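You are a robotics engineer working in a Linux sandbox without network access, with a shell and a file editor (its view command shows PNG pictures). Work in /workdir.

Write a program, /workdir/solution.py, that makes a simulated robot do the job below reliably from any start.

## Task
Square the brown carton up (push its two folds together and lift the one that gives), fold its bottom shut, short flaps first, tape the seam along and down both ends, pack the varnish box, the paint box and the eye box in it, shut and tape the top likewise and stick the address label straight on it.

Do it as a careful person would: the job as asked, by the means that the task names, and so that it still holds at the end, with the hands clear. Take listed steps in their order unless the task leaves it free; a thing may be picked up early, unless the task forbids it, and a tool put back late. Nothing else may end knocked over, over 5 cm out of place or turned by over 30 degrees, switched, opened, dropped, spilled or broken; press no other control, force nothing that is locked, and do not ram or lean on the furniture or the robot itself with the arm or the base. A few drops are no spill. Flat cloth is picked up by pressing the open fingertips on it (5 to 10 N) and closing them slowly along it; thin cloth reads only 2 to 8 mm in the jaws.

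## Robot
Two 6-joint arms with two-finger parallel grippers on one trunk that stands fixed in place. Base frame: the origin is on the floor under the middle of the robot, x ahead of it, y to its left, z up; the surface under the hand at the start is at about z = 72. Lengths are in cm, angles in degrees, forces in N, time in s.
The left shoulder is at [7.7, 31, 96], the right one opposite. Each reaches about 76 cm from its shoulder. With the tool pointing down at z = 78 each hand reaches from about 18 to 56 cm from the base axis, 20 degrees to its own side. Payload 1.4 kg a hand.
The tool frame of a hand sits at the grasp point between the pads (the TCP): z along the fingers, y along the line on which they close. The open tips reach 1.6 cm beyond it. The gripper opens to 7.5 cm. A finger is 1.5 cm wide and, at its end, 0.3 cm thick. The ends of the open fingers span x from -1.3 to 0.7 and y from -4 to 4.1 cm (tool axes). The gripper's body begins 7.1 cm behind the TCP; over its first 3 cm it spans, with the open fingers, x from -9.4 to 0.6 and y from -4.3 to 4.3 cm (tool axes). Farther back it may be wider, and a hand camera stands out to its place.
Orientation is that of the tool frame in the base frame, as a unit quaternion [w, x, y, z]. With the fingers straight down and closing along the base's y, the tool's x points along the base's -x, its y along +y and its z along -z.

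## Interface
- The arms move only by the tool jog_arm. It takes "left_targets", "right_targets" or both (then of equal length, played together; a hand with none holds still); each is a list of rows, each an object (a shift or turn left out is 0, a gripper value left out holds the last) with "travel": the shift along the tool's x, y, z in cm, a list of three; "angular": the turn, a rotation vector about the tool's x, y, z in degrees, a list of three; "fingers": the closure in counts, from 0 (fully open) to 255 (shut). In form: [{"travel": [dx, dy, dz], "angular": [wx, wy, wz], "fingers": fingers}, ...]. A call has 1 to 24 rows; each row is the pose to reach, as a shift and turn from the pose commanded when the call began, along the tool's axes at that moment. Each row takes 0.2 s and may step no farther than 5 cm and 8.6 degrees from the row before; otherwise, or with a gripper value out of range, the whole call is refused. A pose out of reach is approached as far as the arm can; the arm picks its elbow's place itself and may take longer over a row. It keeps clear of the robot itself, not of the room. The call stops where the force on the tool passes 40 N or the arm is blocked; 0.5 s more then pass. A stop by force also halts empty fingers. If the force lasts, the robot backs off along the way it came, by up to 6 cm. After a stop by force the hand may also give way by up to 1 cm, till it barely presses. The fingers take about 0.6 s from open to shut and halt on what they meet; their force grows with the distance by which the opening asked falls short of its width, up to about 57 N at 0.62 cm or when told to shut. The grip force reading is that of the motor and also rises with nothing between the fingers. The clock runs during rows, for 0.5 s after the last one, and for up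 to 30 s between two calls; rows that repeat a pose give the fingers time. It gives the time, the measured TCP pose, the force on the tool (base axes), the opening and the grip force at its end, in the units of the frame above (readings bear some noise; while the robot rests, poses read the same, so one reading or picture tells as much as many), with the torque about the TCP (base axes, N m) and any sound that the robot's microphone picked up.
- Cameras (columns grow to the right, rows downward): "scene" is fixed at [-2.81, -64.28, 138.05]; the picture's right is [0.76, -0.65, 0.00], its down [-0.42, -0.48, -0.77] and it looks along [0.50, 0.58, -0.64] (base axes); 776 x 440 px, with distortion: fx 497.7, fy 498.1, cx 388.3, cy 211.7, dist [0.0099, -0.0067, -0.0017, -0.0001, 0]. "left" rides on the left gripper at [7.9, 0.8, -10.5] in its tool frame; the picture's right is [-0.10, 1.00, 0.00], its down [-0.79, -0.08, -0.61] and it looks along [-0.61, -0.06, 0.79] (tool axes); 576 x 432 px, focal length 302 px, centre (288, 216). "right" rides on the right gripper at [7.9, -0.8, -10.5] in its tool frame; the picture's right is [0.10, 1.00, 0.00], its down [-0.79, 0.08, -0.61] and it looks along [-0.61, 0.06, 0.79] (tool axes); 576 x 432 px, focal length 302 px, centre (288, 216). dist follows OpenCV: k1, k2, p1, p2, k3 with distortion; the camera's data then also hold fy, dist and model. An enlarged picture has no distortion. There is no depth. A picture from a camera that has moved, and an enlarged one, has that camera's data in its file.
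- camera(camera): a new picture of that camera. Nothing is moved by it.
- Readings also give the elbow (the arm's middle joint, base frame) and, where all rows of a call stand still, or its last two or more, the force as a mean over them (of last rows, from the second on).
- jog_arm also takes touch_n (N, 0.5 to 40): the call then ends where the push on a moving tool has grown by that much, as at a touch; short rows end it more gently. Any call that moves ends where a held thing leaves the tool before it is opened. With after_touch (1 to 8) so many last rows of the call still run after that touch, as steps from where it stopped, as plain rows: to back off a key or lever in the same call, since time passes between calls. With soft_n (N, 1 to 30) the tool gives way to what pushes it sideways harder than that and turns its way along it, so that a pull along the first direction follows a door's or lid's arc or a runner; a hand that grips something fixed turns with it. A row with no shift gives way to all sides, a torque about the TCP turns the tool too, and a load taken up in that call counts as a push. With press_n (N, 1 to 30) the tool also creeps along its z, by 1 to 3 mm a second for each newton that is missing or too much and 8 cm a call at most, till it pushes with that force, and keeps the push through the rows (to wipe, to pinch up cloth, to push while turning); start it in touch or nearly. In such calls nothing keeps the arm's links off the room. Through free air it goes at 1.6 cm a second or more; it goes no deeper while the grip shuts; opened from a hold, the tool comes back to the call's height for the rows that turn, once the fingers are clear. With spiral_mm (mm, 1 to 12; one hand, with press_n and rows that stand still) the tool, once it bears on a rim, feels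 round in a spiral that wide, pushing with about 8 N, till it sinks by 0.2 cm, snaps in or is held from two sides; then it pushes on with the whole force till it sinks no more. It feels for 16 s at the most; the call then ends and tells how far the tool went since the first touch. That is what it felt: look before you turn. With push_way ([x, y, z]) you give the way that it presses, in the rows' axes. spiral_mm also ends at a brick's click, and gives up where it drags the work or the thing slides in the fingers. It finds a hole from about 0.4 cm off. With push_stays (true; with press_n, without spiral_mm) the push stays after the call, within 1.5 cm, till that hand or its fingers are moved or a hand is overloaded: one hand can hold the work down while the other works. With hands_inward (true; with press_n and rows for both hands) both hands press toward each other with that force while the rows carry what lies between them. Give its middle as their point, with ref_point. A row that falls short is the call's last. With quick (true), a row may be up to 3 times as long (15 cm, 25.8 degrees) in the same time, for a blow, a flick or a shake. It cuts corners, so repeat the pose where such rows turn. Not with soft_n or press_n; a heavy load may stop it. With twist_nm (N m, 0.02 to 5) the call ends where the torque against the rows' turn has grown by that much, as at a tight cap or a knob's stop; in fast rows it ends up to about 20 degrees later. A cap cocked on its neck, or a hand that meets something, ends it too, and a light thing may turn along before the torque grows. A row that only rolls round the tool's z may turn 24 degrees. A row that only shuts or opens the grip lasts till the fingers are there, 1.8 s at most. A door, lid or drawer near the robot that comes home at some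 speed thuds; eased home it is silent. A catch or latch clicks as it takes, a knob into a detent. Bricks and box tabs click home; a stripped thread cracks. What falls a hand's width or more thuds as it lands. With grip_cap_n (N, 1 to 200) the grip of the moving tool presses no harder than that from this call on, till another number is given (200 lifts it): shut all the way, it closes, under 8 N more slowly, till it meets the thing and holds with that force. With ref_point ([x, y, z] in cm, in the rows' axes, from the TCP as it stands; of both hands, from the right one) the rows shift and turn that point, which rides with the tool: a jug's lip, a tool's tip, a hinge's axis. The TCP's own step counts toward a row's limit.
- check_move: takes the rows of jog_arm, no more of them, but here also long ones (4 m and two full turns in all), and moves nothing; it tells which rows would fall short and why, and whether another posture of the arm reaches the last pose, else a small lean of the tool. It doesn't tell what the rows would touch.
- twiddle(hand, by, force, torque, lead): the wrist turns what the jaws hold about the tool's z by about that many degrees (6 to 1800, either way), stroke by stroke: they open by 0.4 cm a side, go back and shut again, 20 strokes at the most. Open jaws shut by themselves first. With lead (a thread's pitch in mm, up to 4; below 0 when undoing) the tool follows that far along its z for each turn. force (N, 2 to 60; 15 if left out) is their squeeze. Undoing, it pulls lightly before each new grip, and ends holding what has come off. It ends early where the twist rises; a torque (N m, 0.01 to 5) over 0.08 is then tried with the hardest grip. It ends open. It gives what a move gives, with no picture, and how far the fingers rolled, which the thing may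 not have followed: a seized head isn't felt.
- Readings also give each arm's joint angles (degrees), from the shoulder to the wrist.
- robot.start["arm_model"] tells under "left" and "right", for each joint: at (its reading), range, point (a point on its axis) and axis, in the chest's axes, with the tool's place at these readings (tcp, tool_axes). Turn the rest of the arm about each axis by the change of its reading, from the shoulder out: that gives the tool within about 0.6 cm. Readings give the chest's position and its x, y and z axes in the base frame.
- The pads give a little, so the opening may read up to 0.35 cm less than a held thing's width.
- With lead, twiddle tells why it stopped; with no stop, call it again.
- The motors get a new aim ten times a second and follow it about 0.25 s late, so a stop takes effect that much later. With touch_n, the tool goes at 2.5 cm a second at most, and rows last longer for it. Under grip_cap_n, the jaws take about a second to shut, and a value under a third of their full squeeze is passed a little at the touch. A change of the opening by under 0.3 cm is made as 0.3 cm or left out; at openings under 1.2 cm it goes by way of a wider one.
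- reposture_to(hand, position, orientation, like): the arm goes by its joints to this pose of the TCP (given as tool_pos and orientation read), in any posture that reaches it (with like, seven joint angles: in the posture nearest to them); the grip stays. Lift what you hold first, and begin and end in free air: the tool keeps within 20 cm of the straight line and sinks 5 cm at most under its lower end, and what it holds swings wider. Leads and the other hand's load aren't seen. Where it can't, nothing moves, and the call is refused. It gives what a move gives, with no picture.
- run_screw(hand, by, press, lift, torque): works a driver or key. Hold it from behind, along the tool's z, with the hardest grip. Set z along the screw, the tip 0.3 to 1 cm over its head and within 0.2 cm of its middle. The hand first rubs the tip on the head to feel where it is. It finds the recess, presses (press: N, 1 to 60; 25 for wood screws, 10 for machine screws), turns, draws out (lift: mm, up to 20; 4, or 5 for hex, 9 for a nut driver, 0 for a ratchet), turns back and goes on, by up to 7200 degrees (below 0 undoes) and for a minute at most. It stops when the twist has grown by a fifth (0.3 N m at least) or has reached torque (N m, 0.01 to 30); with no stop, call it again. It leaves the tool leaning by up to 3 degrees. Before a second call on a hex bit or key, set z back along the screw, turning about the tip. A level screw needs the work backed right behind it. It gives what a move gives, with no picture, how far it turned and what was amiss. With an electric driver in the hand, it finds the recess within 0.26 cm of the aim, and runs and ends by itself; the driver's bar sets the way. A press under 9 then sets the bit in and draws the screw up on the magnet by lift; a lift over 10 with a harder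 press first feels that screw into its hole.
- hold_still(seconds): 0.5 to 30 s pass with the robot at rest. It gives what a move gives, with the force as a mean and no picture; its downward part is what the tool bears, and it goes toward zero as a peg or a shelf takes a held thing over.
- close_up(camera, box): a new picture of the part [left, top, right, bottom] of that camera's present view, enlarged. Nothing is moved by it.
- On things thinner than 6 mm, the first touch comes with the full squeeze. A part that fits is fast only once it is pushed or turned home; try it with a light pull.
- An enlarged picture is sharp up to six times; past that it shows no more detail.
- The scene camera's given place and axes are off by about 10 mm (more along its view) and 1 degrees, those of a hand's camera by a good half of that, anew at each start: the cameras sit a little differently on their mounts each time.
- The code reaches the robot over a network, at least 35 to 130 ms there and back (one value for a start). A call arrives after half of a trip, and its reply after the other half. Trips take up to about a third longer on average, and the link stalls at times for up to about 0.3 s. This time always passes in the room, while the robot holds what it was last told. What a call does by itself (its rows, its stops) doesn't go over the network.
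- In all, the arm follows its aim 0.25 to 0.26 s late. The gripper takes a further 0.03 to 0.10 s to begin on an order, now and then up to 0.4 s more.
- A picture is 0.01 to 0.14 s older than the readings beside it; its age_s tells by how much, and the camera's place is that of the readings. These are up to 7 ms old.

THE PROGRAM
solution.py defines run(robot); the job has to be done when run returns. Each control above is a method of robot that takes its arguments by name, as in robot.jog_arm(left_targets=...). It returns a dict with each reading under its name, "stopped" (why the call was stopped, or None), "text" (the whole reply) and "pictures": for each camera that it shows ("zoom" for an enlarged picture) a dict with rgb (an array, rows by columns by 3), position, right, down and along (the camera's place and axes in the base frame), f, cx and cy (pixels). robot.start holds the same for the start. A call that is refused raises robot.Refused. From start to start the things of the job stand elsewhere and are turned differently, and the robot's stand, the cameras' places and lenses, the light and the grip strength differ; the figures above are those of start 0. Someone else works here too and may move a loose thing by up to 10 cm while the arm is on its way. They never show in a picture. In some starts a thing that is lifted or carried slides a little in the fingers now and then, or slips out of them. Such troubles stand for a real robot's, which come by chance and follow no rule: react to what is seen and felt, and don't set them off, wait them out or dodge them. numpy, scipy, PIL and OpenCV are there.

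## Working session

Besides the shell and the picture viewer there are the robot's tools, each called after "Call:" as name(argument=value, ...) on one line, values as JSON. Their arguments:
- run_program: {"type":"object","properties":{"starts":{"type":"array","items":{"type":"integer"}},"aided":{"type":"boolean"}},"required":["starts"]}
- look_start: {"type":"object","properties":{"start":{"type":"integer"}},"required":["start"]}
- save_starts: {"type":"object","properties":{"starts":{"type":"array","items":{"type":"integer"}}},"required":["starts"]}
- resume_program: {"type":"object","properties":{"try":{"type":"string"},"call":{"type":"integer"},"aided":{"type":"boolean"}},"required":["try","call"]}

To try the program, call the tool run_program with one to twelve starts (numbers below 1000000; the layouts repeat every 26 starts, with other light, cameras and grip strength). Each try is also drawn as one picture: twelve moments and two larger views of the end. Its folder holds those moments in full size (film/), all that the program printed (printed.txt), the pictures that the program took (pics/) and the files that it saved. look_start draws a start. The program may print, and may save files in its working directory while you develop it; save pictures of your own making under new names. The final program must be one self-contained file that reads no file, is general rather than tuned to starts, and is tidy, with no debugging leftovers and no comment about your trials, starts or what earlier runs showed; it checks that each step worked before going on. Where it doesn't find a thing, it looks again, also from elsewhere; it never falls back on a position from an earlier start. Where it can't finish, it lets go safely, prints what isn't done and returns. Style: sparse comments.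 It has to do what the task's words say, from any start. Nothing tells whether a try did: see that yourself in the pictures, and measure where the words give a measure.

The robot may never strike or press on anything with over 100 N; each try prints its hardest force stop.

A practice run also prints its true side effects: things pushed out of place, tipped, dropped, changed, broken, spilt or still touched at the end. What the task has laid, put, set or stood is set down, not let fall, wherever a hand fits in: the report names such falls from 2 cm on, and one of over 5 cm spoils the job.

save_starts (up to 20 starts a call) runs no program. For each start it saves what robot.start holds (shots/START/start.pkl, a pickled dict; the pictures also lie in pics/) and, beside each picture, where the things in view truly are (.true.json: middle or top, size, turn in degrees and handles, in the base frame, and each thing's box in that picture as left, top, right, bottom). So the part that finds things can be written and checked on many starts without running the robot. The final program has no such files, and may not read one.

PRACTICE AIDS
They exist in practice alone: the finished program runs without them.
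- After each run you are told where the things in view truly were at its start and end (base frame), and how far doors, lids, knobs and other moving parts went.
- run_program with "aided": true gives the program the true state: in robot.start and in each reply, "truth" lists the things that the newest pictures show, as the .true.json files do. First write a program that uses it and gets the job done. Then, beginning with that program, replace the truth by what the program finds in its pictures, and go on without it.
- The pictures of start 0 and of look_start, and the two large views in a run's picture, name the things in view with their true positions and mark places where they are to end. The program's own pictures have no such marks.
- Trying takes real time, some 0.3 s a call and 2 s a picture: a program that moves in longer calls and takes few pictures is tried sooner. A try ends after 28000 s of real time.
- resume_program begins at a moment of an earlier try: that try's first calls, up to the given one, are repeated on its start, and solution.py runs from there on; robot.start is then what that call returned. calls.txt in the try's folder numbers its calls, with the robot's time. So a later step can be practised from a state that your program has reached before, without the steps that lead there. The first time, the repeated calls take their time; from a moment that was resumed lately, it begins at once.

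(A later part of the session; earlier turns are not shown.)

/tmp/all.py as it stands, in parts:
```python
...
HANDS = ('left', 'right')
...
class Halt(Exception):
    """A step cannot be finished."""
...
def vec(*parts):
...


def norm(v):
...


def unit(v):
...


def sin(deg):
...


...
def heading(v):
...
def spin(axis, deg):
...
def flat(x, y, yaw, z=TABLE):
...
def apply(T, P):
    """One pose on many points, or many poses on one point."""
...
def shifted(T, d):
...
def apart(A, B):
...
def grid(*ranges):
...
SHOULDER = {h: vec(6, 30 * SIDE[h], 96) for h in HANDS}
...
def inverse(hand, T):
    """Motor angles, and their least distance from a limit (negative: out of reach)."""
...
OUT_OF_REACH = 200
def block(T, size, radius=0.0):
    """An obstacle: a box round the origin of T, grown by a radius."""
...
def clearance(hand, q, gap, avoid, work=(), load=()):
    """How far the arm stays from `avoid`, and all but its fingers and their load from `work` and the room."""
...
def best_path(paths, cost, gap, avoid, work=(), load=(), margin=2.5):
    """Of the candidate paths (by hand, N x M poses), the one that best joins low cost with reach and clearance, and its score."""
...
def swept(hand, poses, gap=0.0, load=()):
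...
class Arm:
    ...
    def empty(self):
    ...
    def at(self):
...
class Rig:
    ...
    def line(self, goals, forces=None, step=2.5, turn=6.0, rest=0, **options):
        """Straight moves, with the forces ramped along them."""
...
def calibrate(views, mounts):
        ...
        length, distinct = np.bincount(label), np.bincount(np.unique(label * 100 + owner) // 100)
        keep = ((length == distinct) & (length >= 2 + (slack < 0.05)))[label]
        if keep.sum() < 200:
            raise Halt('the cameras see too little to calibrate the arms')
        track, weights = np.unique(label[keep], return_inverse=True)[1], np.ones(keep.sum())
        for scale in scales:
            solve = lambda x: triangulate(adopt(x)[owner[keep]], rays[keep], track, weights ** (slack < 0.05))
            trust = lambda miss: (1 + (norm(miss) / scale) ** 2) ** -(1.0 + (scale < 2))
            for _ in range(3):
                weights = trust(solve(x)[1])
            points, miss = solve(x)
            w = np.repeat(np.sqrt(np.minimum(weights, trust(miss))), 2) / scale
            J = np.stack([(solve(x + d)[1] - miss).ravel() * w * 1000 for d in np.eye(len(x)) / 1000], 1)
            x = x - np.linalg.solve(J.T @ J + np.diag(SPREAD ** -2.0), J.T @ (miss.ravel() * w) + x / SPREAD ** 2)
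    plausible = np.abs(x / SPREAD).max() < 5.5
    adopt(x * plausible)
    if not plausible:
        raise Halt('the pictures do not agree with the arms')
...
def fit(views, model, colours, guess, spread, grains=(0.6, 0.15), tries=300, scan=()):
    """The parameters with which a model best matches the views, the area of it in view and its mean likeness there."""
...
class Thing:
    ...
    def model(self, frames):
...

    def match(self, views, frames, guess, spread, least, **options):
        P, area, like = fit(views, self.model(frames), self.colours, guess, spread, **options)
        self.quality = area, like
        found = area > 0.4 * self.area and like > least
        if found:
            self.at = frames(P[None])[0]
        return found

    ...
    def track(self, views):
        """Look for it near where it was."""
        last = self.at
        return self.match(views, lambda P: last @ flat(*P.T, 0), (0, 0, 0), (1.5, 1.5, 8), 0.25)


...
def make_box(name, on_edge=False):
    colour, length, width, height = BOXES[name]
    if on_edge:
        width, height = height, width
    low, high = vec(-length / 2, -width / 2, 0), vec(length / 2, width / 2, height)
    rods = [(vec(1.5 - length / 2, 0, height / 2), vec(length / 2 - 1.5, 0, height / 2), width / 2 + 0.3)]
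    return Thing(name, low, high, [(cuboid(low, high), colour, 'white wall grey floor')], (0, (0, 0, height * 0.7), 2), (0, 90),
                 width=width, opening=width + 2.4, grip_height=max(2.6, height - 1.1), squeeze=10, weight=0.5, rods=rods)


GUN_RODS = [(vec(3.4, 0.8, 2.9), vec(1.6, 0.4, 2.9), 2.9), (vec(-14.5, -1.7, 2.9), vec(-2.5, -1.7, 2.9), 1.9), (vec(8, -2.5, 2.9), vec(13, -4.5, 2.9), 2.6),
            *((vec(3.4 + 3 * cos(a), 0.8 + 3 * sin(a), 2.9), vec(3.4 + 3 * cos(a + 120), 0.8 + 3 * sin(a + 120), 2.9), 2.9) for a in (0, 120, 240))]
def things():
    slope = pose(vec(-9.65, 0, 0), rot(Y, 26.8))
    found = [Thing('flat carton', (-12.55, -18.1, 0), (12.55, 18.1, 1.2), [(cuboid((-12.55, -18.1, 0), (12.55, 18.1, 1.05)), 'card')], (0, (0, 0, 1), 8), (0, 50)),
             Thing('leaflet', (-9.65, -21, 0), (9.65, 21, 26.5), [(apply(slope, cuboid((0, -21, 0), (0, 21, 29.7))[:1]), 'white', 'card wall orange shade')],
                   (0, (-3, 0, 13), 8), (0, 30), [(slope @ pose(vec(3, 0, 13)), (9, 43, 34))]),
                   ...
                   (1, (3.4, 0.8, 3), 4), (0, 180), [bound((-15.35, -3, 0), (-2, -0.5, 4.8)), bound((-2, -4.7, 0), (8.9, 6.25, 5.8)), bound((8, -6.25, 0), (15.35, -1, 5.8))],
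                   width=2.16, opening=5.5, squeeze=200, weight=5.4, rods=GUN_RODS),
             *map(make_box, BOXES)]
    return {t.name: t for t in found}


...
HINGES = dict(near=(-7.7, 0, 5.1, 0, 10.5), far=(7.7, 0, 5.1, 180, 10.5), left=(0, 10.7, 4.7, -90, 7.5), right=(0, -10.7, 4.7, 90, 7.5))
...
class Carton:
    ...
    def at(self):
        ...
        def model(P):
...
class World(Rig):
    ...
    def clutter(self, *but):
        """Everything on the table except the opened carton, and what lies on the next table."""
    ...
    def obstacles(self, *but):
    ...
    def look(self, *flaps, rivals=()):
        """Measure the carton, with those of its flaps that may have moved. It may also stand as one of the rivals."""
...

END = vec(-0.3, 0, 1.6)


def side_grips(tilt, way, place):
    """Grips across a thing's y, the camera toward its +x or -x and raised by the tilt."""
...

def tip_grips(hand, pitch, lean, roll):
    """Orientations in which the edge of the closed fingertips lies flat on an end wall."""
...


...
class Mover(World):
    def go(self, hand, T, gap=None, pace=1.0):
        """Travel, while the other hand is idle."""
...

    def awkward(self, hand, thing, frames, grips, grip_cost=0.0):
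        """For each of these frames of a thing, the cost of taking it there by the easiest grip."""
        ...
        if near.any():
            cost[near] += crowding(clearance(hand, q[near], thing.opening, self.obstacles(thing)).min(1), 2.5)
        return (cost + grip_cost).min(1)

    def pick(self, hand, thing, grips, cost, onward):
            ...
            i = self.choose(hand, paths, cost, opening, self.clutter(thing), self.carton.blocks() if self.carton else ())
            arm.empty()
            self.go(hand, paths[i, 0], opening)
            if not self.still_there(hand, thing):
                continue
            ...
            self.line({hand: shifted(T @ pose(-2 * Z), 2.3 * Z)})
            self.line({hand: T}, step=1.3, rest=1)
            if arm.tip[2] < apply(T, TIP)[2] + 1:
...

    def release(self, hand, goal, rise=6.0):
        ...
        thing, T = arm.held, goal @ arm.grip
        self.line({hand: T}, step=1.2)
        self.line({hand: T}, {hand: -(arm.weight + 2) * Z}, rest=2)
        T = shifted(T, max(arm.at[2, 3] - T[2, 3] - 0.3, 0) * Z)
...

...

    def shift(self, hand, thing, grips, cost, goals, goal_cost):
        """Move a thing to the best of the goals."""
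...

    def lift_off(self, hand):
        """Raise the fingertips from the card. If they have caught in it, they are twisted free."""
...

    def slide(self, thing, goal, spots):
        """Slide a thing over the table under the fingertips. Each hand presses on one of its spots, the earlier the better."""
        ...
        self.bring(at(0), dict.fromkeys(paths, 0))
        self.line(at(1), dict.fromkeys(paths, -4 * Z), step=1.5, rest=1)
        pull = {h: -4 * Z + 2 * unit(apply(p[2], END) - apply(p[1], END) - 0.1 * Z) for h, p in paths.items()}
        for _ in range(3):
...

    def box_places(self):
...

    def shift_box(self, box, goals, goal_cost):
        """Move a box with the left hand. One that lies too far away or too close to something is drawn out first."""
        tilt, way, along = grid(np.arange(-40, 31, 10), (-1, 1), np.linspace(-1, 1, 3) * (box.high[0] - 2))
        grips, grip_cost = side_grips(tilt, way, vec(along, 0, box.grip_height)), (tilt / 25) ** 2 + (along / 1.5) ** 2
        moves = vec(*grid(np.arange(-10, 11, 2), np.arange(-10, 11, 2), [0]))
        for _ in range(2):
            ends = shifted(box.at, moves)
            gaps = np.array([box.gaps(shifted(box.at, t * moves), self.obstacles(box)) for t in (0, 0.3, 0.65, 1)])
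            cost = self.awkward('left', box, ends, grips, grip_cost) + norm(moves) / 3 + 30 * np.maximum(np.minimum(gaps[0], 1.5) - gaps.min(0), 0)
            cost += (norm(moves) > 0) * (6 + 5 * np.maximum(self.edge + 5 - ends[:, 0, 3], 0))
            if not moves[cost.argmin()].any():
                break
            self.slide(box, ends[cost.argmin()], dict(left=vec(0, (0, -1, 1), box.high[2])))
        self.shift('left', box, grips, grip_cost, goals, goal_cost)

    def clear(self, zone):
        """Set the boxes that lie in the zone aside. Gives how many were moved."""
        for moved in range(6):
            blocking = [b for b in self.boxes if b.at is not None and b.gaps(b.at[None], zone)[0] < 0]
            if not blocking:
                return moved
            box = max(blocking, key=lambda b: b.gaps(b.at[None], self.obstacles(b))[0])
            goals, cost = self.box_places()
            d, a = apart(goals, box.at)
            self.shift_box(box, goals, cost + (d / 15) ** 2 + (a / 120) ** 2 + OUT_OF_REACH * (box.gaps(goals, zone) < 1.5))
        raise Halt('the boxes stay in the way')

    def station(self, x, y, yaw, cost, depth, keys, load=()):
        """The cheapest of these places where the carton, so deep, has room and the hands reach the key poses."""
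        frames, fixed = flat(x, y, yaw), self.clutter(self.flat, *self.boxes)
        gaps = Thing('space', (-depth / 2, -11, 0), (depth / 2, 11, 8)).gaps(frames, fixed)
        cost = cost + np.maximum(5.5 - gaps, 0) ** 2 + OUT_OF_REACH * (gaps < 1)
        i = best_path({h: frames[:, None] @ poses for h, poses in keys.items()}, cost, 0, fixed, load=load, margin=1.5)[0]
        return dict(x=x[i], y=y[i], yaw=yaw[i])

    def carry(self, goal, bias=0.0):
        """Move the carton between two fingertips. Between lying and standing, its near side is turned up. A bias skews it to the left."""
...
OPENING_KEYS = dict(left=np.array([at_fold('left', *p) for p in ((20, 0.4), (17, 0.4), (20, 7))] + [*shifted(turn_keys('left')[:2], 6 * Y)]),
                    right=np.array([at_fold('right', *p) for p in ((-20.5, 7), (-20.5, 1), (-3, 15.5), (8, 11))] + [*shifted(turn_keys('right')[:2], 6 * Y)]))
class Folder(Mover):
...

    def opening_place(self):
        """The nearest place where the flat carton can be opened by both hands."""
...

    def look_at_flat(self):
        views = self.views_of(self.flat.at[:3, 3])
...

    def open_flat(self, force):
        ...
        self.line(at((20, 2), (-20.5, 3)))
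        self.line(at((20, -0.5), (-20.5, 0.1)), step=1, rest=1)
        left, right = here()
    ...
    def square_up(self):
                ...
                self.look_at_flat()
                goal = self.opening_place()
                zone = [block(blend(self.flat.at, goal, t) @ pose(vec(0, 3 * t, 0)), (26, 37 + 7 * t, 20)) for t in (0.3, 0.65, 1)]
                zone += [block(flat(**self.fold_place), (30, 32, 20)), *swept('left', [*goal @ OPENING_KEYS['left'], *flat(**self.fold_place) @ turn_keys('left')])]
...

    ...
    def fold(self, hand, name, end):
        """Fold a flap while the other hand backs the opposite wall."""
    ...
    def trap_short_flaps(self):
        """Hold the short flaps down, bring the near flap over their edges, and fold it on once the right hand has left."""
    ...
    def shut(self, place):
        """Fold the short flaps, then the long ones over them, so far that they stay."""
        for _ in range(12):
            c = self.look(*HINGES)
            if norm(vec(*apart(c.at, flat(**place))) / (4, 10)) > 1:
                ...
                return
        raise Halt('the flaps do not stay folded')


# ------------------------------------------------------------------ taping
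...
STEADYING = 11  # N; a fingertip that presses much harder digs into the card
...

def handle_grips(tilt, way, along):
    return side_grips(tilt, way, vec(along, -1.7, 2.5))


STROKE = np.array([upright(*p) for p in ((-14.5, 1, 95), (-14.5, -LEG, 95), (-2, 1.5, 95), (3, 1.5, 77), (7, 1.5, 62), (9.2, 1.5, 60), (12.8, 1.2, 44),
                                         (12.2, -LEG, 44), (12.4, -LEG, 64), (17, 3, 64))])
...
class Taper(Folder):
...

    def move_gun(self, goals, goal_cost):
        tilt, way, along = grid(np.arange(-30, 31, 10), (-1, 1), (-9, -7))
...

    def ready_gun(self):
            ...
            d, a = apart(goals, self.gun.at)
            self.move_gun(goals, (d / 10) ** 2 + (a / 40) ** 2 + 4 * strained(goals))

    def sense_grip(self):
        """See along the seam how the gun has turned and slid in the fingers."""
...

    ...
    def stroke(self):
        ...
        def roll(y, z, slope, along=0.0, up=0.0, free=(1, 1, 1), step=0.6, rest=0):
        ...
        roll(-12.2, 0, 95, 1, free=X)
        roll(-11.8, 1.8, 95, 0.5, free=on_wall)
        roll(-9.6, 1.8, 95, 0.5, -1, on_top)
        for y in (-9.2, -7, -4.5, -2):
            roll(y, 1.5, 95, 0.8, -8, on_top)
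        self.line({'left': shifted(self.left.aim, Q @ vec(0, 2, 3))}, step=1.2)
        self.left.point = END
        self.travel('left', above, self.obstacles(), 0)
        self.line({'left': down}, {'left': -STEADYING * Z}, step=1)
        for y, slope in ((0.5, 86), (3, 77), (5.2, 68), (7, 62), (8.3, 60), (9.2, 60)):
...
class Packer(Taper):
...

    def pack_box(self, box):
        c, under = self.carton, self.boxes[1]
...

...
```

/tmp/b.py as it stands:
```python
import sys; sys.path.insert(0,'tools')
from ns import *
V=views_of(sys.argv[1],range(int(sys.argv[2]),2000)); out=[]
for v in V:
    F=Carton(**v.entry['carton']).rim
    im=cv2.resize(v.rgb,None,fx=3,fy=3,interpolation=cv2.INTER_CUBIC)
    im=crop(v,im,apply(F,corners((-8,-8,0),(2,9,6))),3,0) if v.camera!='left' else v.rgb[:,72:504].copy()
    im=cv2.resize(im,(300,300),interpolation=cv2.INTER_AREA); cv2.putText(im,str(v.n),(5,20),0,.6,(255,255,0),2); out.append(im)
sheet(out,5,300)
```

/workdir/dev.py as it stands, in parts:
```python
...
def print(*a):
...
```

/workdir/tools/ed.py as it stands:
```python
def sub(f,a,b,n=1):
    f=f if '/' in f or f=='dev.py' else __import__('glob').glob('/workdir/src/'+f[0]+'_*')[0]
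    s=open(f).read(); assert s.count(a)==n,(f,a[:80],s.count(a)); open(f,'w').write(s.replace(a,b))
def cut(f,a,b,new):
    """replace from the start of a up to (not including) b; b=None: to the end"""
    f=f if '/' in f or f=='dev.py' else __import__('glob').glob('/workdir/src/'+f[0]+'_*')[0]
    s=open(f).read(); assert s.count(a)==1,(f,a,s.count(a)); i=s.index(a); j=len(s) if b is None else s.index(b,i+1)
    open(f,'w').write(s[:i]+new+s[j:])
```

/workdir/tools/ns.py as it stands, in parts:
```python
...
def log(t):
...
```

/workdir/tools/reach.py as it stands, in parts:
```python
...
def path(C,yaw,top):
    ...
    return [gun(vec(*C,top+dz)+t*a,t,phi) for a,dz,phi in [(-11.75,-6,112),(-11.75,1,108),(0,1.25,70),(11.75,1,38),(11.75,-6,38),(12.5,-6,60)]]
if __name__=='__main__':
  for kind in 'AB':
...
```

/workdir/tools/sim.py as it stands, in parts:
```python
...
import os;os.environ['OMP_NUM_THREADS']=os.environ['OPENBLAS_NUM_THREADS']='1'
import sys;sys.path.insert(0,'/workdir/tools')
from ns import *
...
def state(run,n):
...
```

```bash
cd /workdir && PYTHONPATH=tools python3 - <<'E'
from ed import *
# tracking threshold
sub('e',"def match(self, views, frames, guess, spread, least, **options):\n        P, area, like = fit(views, self.model(frames), self.colours, guess, spread, **options)",
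 "def match(self, views, frames, guess, spread, least, share=0.4):\n        P, area, like = fit(views, self.model(frames), self.colours, guess, spread)")
sub('e',"area > 0.4 * self.area","area > share * self.area")
sub('e',"(1.5, 1.5, 8), 0.25)","(1.5, 1.5, 8), 0.25, 0.2)")
sub('e',"squeeze=10, weight=0.5, rods=rods)","squeeze=10, weight=0.5, rods=rods, top=vec(0, (0, -1, 1), height))")
sub('e',"weight=5.4, rods=GUN_RODS)","weight=5.4, rods=GUN_RODS, top=vec([3.4, 1], 0.8, 5.3))")
# gun handling moves to the Mover
sub('i','''def handle_grips(tilt, way, along):
    return side_grips(tilt, way, vec(along, -1.7, 2.5))


''','')
cut('i',"    def move_gun(","    def sense_grip","")
sub('g','''def tip_grips(''','''def handle_grips(tilt, way, along):
    return side_grips(tilt, way, vec(along, -1.7, 2.5))


def tip_grips(''')
sub('g',"def awkward(self, hand, thing, frames, grips, grip_cost=0.0):","def awkward(self, hand, thing, frames, grips, grip_cost=0.0, but=()):")
sub('g',"thing.opening, self.obstacles(thing)).min(1), 2.5)","thing.opening, self.obstacles(thing, *but)).min(1), 2.5)")
sub('g',"""            arm.empty()
            self.go(hand, paths[i, 0], opening)
""","""            cost = cost + 2 * (np.abs(grips[:, 2, 2] - grips[i, 2, 2]) < 0.002)
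            arm.empty()
            self.go(hand, paths[i, 0], opening)
""")
sub('g',"self.line({hand: T}, step=1.3, rest=1)","self.line({hand: T}, step=GENTLE, rest=1)")
sub('g',"""        self.line({hand: T}, step=1.2)
        self.line({hand: T}, {hand: -(arm""","""        self.line({hand: T}, step=GENTLE)
        self.line({hand: T}, {hand: -(arm""")
sub('g',"END = vec(-0.3, 0, 1.6)\n","END = vec(-0.3, 0, 1.6)\nGENTLE = 0.6  # cm a row, where something hard may be met\n")
cut('g',"    def shift(self","    def lift_off",'''    def draw_out(self, hand, thing, grips, grip_cost):
        """Slide a thing that lies too far away, or too close to something, to where it can be taken."""
        moves = vec(*grid(np.arange(-10, 11, 2), np.arange(-10, 11, 2), [0]))
        for _ in range(2):
            ends = shifted(thing.at, moves)
            gaps = np.array([thing.gaps(shifted(thing.at, t * moves), self.obstacles(thing)) for t in (0, 0.3, 0.65, 1)])
            cost = self.awkward(hand, thing, ends, grips, grip_cost) + norm(moves) / 3 + 30 * np.maximum(np.minimum(gaps[0], 1.5) - gaps.min(0), 0)
            cost += (norm(moves) > 0) * (5 + 2 * thing.weight + 5 * np.maximum(self.edge + 5 - ends[:, 0, 3], 0))
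            if not moves[cost.argmin()].any():
                return
            thing.home = thing.at if thing.home is None else thing.home
            self.slide(thing, ends[cost.argmin()], {hand: thing.top}, 3.5 + thing.weight)

    def shift(self, hand, thing, grips, cost, goals, goal_cost):
        """Move a thing to the best of the goals."""
        self.draw_out(hand, thing, grips, cost)
        gaps = thing.gaps(goals, self.obstacles(thing))
        goal_cost = goal_cost + np.maximum(4.5 - gaps, 0) ** 2 + OUT_OF_REACH * (gaps < 1)
        i, j = grid(np.arange(len(grips)), np.argsort(goal_cost)[:500])
        onward = (goals[j] @ grips[i])[:, None]
        k = self.pick(hand, thing, grips[i], cost[i] + goal_cost[j], np.concatenate([shifted(onward, 5 * Z), onward], 1))
        self.put(hand, goals[j[k]])

''')
sub('g',"def slide(self, thing, goal, spots):","def slide(self, thing, goal, spots, press=4.0):")
sub('g',"dict.fromkeys(paths, -4 * Z), step=1.5, rest=1)","dict.fromkeys(paths, -press * Z), step=GENTLE, rest=1)")
sub('g',"pull = {h: -4 * Z + 2 * unit(","pull = {h: -press * Z + press / 2 * unit(")
cut('g',"    def shift_box","    def station",'''    def shift_box(self, box, goals, goal_cost):
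        tilt, way, along = grid(np.arange(-40, 31, 10), (-1, 1), np.linspace(-1, 1, 3) * (box.high[0] - 2))
        self.shift('left', box, side_grips(tilt, way, vec(along, 0, box.grip_height)), (tilt / 25) ** 2 + (along / 1.5) ** 2, goals, goal_cost)

    def clear(self, zone, *but):
        """Set the boxes that lie in the zone aside. Gives how many were moved."""
        for moved in range(6):
            blocking = [b for b in self.boxes if b.at is not None and b not in but and b.gaps(b.at[None], zone)[0] < 0]
            if not blocking:
                return moved
            box = max(blocking, key=lambda b: b.gaps(b.at[None], self.obstacles(b))[0])
            goals, cost = self.box_places()
            d, a = apart(goals, box.at)
            self.shift_box(box, goals, cost + (d / 15) ** 2 + (a / 120) ** 2 + OUT_OF_REACH * (box.gaps(goals, zone) < 1.5))
        raise Halt('the boxes stay in the way')

    def shift_gun(self, goals, goal_cost):
        tilt, way, along = grid(np.arange(-30, 31, 10), (-1, 1), (-9, -7))
        usable = (way > 0) | (tilt < 5)
        self.shift('right', self.gun, handle_grips(tilt, way, along)[usable], ((tilt / 30) ** 2 + (along / 7) ** 2)[usable], goals, goal_cost)

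    def ready_gun(self, zone=()):
        """Lay the gun out of the zone, where it can be taken with the grip for taping, if it does not lie so."""
        gun = self.gun
        strained = lambda frames: self.awkward('right', gun, frames, handle_grips(vec(20, 25), 1, -7)) + 9 * np.maximum(2 - gun.gaps(frames, zone), 0)
        for _ in range(3):
            if strained(gun.at[None])[0] < 5:
                return
            goals = flat(*grid(np.arange(self.edge + 12, 56, 2), np.arange(-62, -43, 2), np.arange(0, 91, 6)))
            d, a = apart(goals, gun.at)
            stretch = norm((apply(goals, vec(-7, -1.7, 0)) - SHOULDER['right'])[:, :2])
            self.shift_gun(goals, (d / 12) ** 2 + (a / 40) ** 2 + (np.maximum(stretch - 42, 0) / 2) ** 2 + 4 * strained(goals))

''')
sub('i',"self.move_gun(","self.shift_gun(")
# folding
cut('h',"    def opening_place","    def look_at_flat",'''    def opening_place(self, *but):
        """A score and the frame of the nearest place where the flat carton can be opened by both hands."""
        now, fixed = self.flat.at, self.clutter(self.flat, *self.boxes, *but)
        dx, dy, turn = grid(np.arange(-12, 7, 1.5), np.arange(-14, 21, 2), np.arange(-32, 33, 4))
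        frames = shifted(now @ spin(Z, turn), vec(dx, dy, 0))
        effort = norm(vec(dx, dy, turn / 3))
        gaps = self.flat.gaps(frames, fixed)
        cost = effort / 5 + (effort > 0) * (4 + OUT_OF_REACH * (gaps < 0.3)) + 4 * np.maximum(1.5 - gaps, 0) ** 2 + np.maximum(self.edge + 8 - frames[:, 0, 3], 0) ** 2
        i, score = best_path({h: frames[:, None] @ OPENING_KEYS[h] for h in HANDS}, cost, 1, fixed, margin=1.5)
        return score, frames[i]

''')
sub('h',"""                goal = self.opening_place()
""","""                (score, goal), (without_gun, other) = self.opening_place(), self.opening_place(self.gun)
                if score > without_gun + 8:
                    self.ready_gun([block(other, (26, 40, 20)), *swept('right', other @ OPENING_KEYS['right'][:2], 1.3)])
                    goal = self.opening_place()[1]
""")
sub('h',"(-20.5, 0.1)), step=1, rest=1)","(-20.5, 0.1)), step=GENTLE, rest=1)")
cut('h',"        for _ in range(12):\n            c = self.look","            else:\n                return\n        raise Halt('the flaps",'''        for turn in range(12):
            c = self.look(*HINGES)
            if norm(vec(*apart(c.at, flat(**place))) / (4, 10)) > 1:
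                self.carry(replace(c, **place))
            elif c.far < 25 and min(c.left, c.right) < 47:
                name = 'right' if c.right < 47 else 'left'
                self.fold(name, name, 110)
            elif c.far < 25 and (c.near < 29 or min(c.left, c.right) < 78):
                self.trap_short_flaps()
            elif sin(c.near) + sin(c.far) < 1.2 - 0.015 * turn:
                self.fold(*('right', 'far') if c.far < c.near else ('left', 'near'), 90)
''')
# taping
sub('i',"""        roll(-11.8, 1.8, 95, 0.5, free=on_wall)
        roll(-9.6, 1.8, 95, 0.5, -1, on_top)
        for y in (-9.2, -7, -4.5, -2):
            roll(y, 1.5, 95, 0.8, -8, on_top)
""","""        for z in (2.4, 3.2, 4):
            roll(-11.8, z, 95, 0.5, free=on_wall)
            if roll(-9.6, z, 95, 0.5, free=on_wall)[1] < 0.3:
                break
        for y in (-9.2, -7, -4.5, -2):
            if roll(y, 1.5, 95, 0.8, -8, on_top)[2] > 1.8:
                raise Halt('the roller is not on the top')
""")
sub('i',"self.line({'left': down}, {'left': -STEADYING * Z}, step=1)","self.line({'left': down}, {'left': -STEADYING * Z}, step=GENTLE)")
cut('j',"        for _ in range(3):\n            goals, cost = self.box_places()","    def pack_box",'''        goals, cost = self.box_places()
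        strained = lambda frames, but=(): self.awkward('right', box, frames, grips, grip_cost - grip_cost.min(), but)
        rating = lambda *but: cost + 4 * strained(goals, but) + np.maximum(4.5 - box.gaps(goals, self.obstacles(box, *but)), 0) ** 2
        for _ in range(3):
            if strained(box.at[None])[0] < 5:
                return
            alone = rating(*self.boxes) + apart(goals, box.at)[0] / 20
            if rating().min() > alone.min() + 8:
                self.clear([block(goals[alone.argmin()], (24, 18, 10))], box)
            self.shift_box(box, goals, cost + apart(goals, box.at)[0] / 20 + 4 * strained(goals))

''')
E
grep -n "match(" src/*.py | cut -c1-160
cat > /tmp/t1.py <<'E'
import sys;sys.path.insert(0,'/workdir/tools')
import ns
from sim import *
class Stop(Exception):pass
def quick(g):
    g.still_there=lambda h,t:True
    op=g.put
    def put(h,goal): print('  put',h,g.arms[h].held.name,goal[:2,3],heading(goal[:3,0]).round());op(h,goal)
    g.put=put
    def grip(h,gap,*a,**k): g.arms[h].gap=g.cur.width
    g.grip=grip
    pk=g.pick
    def pick(h,t,*a): g.cur=t;return pk(h,t,*a)
    g.pick=pick
    sl=g.slide
    def slide(t,goal,*a): print('  slide',t.name,t.at[:2,3],goal[:2,3]);sl(t,goal,*a)
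    g.slide=slide
    def glance(*a): raise Stop
    g.glance=glance
    return g
ob=ns.best_path
def bp(paths,*a,**k):
    i,s=ob(paths,*a,**k)
    if s>12 and paths:print('   score',round(s),list(paths),*[clearance(h,inverse(h,p[i])[0],*a[1:5]).round(1) for h,p in paths.items()])
    return i,s
ns.best_path=bp
if __name__=='__main__':
    n=next(e['n'] for e in log('088_start110') if e['stage']=='pack')
    g=quick(state('088_start110',n));print([(b.name,b.at[:2,3]) for b in g.boxes])
    t=time.time()
    try:g.pack_box(g.boxes[0])
    except Stop:print('cpu',time.time()-t)
    print('123');g=quick(state('088_start123',830));g.ready_gun()
    print('123 first');g=quick(state('088_start123',244));g.ready_gun()
    print('118');g=quick(state('088_start118',57));g.look_at_flat=lambda:0
    def of(f): print(g.flat.at[:2,3],g.opening_place()[0]);raise Stop
    g.open_flat=of
    try:g.square_up()
    except Stop:pass
E
python3 /tmp/t1.py
```

```text
src/e_fit.py:185:    def match(self, views, frames, guess, spread, least, share=0.4):
src/e_fit.py:200:            if shown and self.match(shown, frames, (*spot[:2], self.yaws[0], 0), (radius / 2, radius / 2, self.yaws[1] / 2, lift), least):
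src/e_fit.py:216:        return self.match(views, lambda P: last @ flat(*P.T, 0), (0, 0, 0), (1.5, 1.5, 8), 0.25, 0.2)
src/i_tape.py:32:        found = gun.match(views, frames, (0, 0, 0), (0.6, 0.6, 5), 0.4)
src/j_pack.py:61:        if box.match([view], frames, (0, 0, 90, 2), (2.5, 3.5, 30, 1), 0.2):
[('varnish box', array([44.75, 13.45])), ('paint box', array([32.21, 14.7 ])), ('eye box', array([40.,  6.]))]
  put left paint box [34. 26.] 30.0
  put left eye box [48. 24.] 0.0
  put left varnish box [42.  8.] -30.0
   score 27 ['right'] [5.4 5.4 5.4 5.4 4.3 1.  0.5 0.3]
cpu 3.002732038497925
123
  slide tape gun [ 51.89 -60.42] [ 49.89 -58.42]
  put right tape gun [ 43. -54.] 24.0
123 first
  put right tape gun [ 45. -50.] 24.0
118
   score 43 ['left', 'right'] [-0.9 -0.3  3.6  1.8  1.8] [4.3 0.4 5.4 5.4 1.8 1.8]
  put right tape gun [ 43. -52.] 24.0
  put left varnish box [26. 24.] 60.0
  slide flat carton [39.66 -7.94] [ 41.16 -13.94]
[ 41.16 -13.94] 1.192445327654028
```

```bash
cd /workdir; ls; ls src tools exp; wc -l src/*.py dev.py; cat tools/b.py; cat exp/full.py
```

```text
cache
dev.py
exp
kin.py
lib.py
old
pics
runs
shots
solution.py
src
src_old
start0
tools
exp:
drag.py
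drag2.py
drag3.py
drag4.py
drag5.py
drag6.py
full.py
guard.py
j1.py
j2.py
j3.py
j4.py
j5.py
j6.py
j7.py
k1.py

src:
a_kin.py
b_plan.py
c_rig.py
d_sight.py
e_fit.py
f_world.py
g_move.py
h_fold.py
i_tape.py
j_pack.py
k_label.py
l_job.py

tools:
b.py
dry.py
ed.py
lab.py
lay.py
mont.py
moved.py
ns.py
o.sh
r.sh
reach.py
sim.py
truth.pkl
views.py
vt.py
   187 src/a_kin.py
   140 src/b_plan.py
   172 src/c_rig.py
   156 src/d_sight.py
   359 src/e_fit.py
   142 src/f_world.py
   229 src/g_move.py
   241 src/h_fold.py
   184 src/i_tape.py
    80 src/j_pack.py
   137 src/k_label.py
    64 src/l_job.py
   217 dev.py
  2308 total
import sys,pickle,glob
# usage: b.py exp.py [try stage [as-stage]]
st=''
if len(sys.argv)>2:
    d=glob.glob(f'/workdir/runs/{sys.argv[2]}*')[0]
    f=open(d+'/log.pkl','rb')
    while True:
        e=pickle.load(f)
        if e['stage']==sys.argv[3] or str(e['n'])==sys.argv[3]: break
    e['stage']=sys.argv[-1]
    st=pickle.dumps(e).hex();print(d.split('/')[-1],'call',e['n'])
src=''.join(open(f).read() for f in sorted(glob.glob('/workdir/src/*.py')))+f"\nSTATE='{st}'\n"+open('/workdir/dev.py').read()
for p in sys.argv[1].split(','): src+='\n'+open('/workdir/'+p).read()
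open('/workdir/solution.py','w').write(src)
compile(src,'s','exec')

def _init(e, *a):
    Exception.__init__(e, *a)
    print('TROUBLE', G['n'], *a, [f.name for f in traceback.extract_stack() if f.name not in ('<lambda>', 'f', '_init', 'run', 'attempt', 'stage')][-5:])
Halt.__init__ = _init

@patch(Mover)
def release(g, old, hand, goal, *a):
    if g.carton: G['goal'] = inv(g.carton.at) @ goal
    old(g, hand, goal, *a)

@patch(Packer)
def note_if_packed(g, old, box):
    ok = old(g, box)
    if not DRY:
        t = G.get('now', {}).get(box.name)
        print('  inside', box.inside, t and (apply(inv(g.carton.at) @ G['gauge'], t['centre']).round(1), t['yaw'], t['tilt']))
    return ok

@patch(Taper)
def bare_spots(g, old):
    if DRY: return []
    bare = old(g)
    print(G['n'], 'bare', bare[:, 1:].tolist())
    return bare

if DRY:
    fit = lambda v, m, c, guess, *a, **k: (vec(*guess), 99, 1)
    Job.recover = lambda g: 1 / 0

def stage(k):
    def f(g):
        trouble = g.attempt([*(s for _, s in g.steps()), g.let_go][k])
        if trouble: raise trouble
    return f
run = staged(Job, [(n, stage(k)) for k, n in enumerate('survey square stand seal1 turn pack seal2 label gun clear'.split())])

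@patch(Taper)
def stroke(g, old):
    G['mem']['roll'] = []
    try:
        old(g)
    finally:
        if DRY:
            c = g.carton; g.carton = replace(c, x=c.x + 2.8, y=c.y - 3.2, yaw=c.yaw + 9)
        else:
            print('  roll', ' '.join('%.0f,%.0f:%.1f/%.1f/%.1f' % r[:5] for r in G['mem']['roll'] if max(map(abs, r[2:4])) > 0.7 or r[0] > 12), 'trim', np.round(G['mem']['roll'][-1][5:], 1))

if DRY:
    Carton.tape_shown = lambda c, v: np.ones(len(LANE))
```

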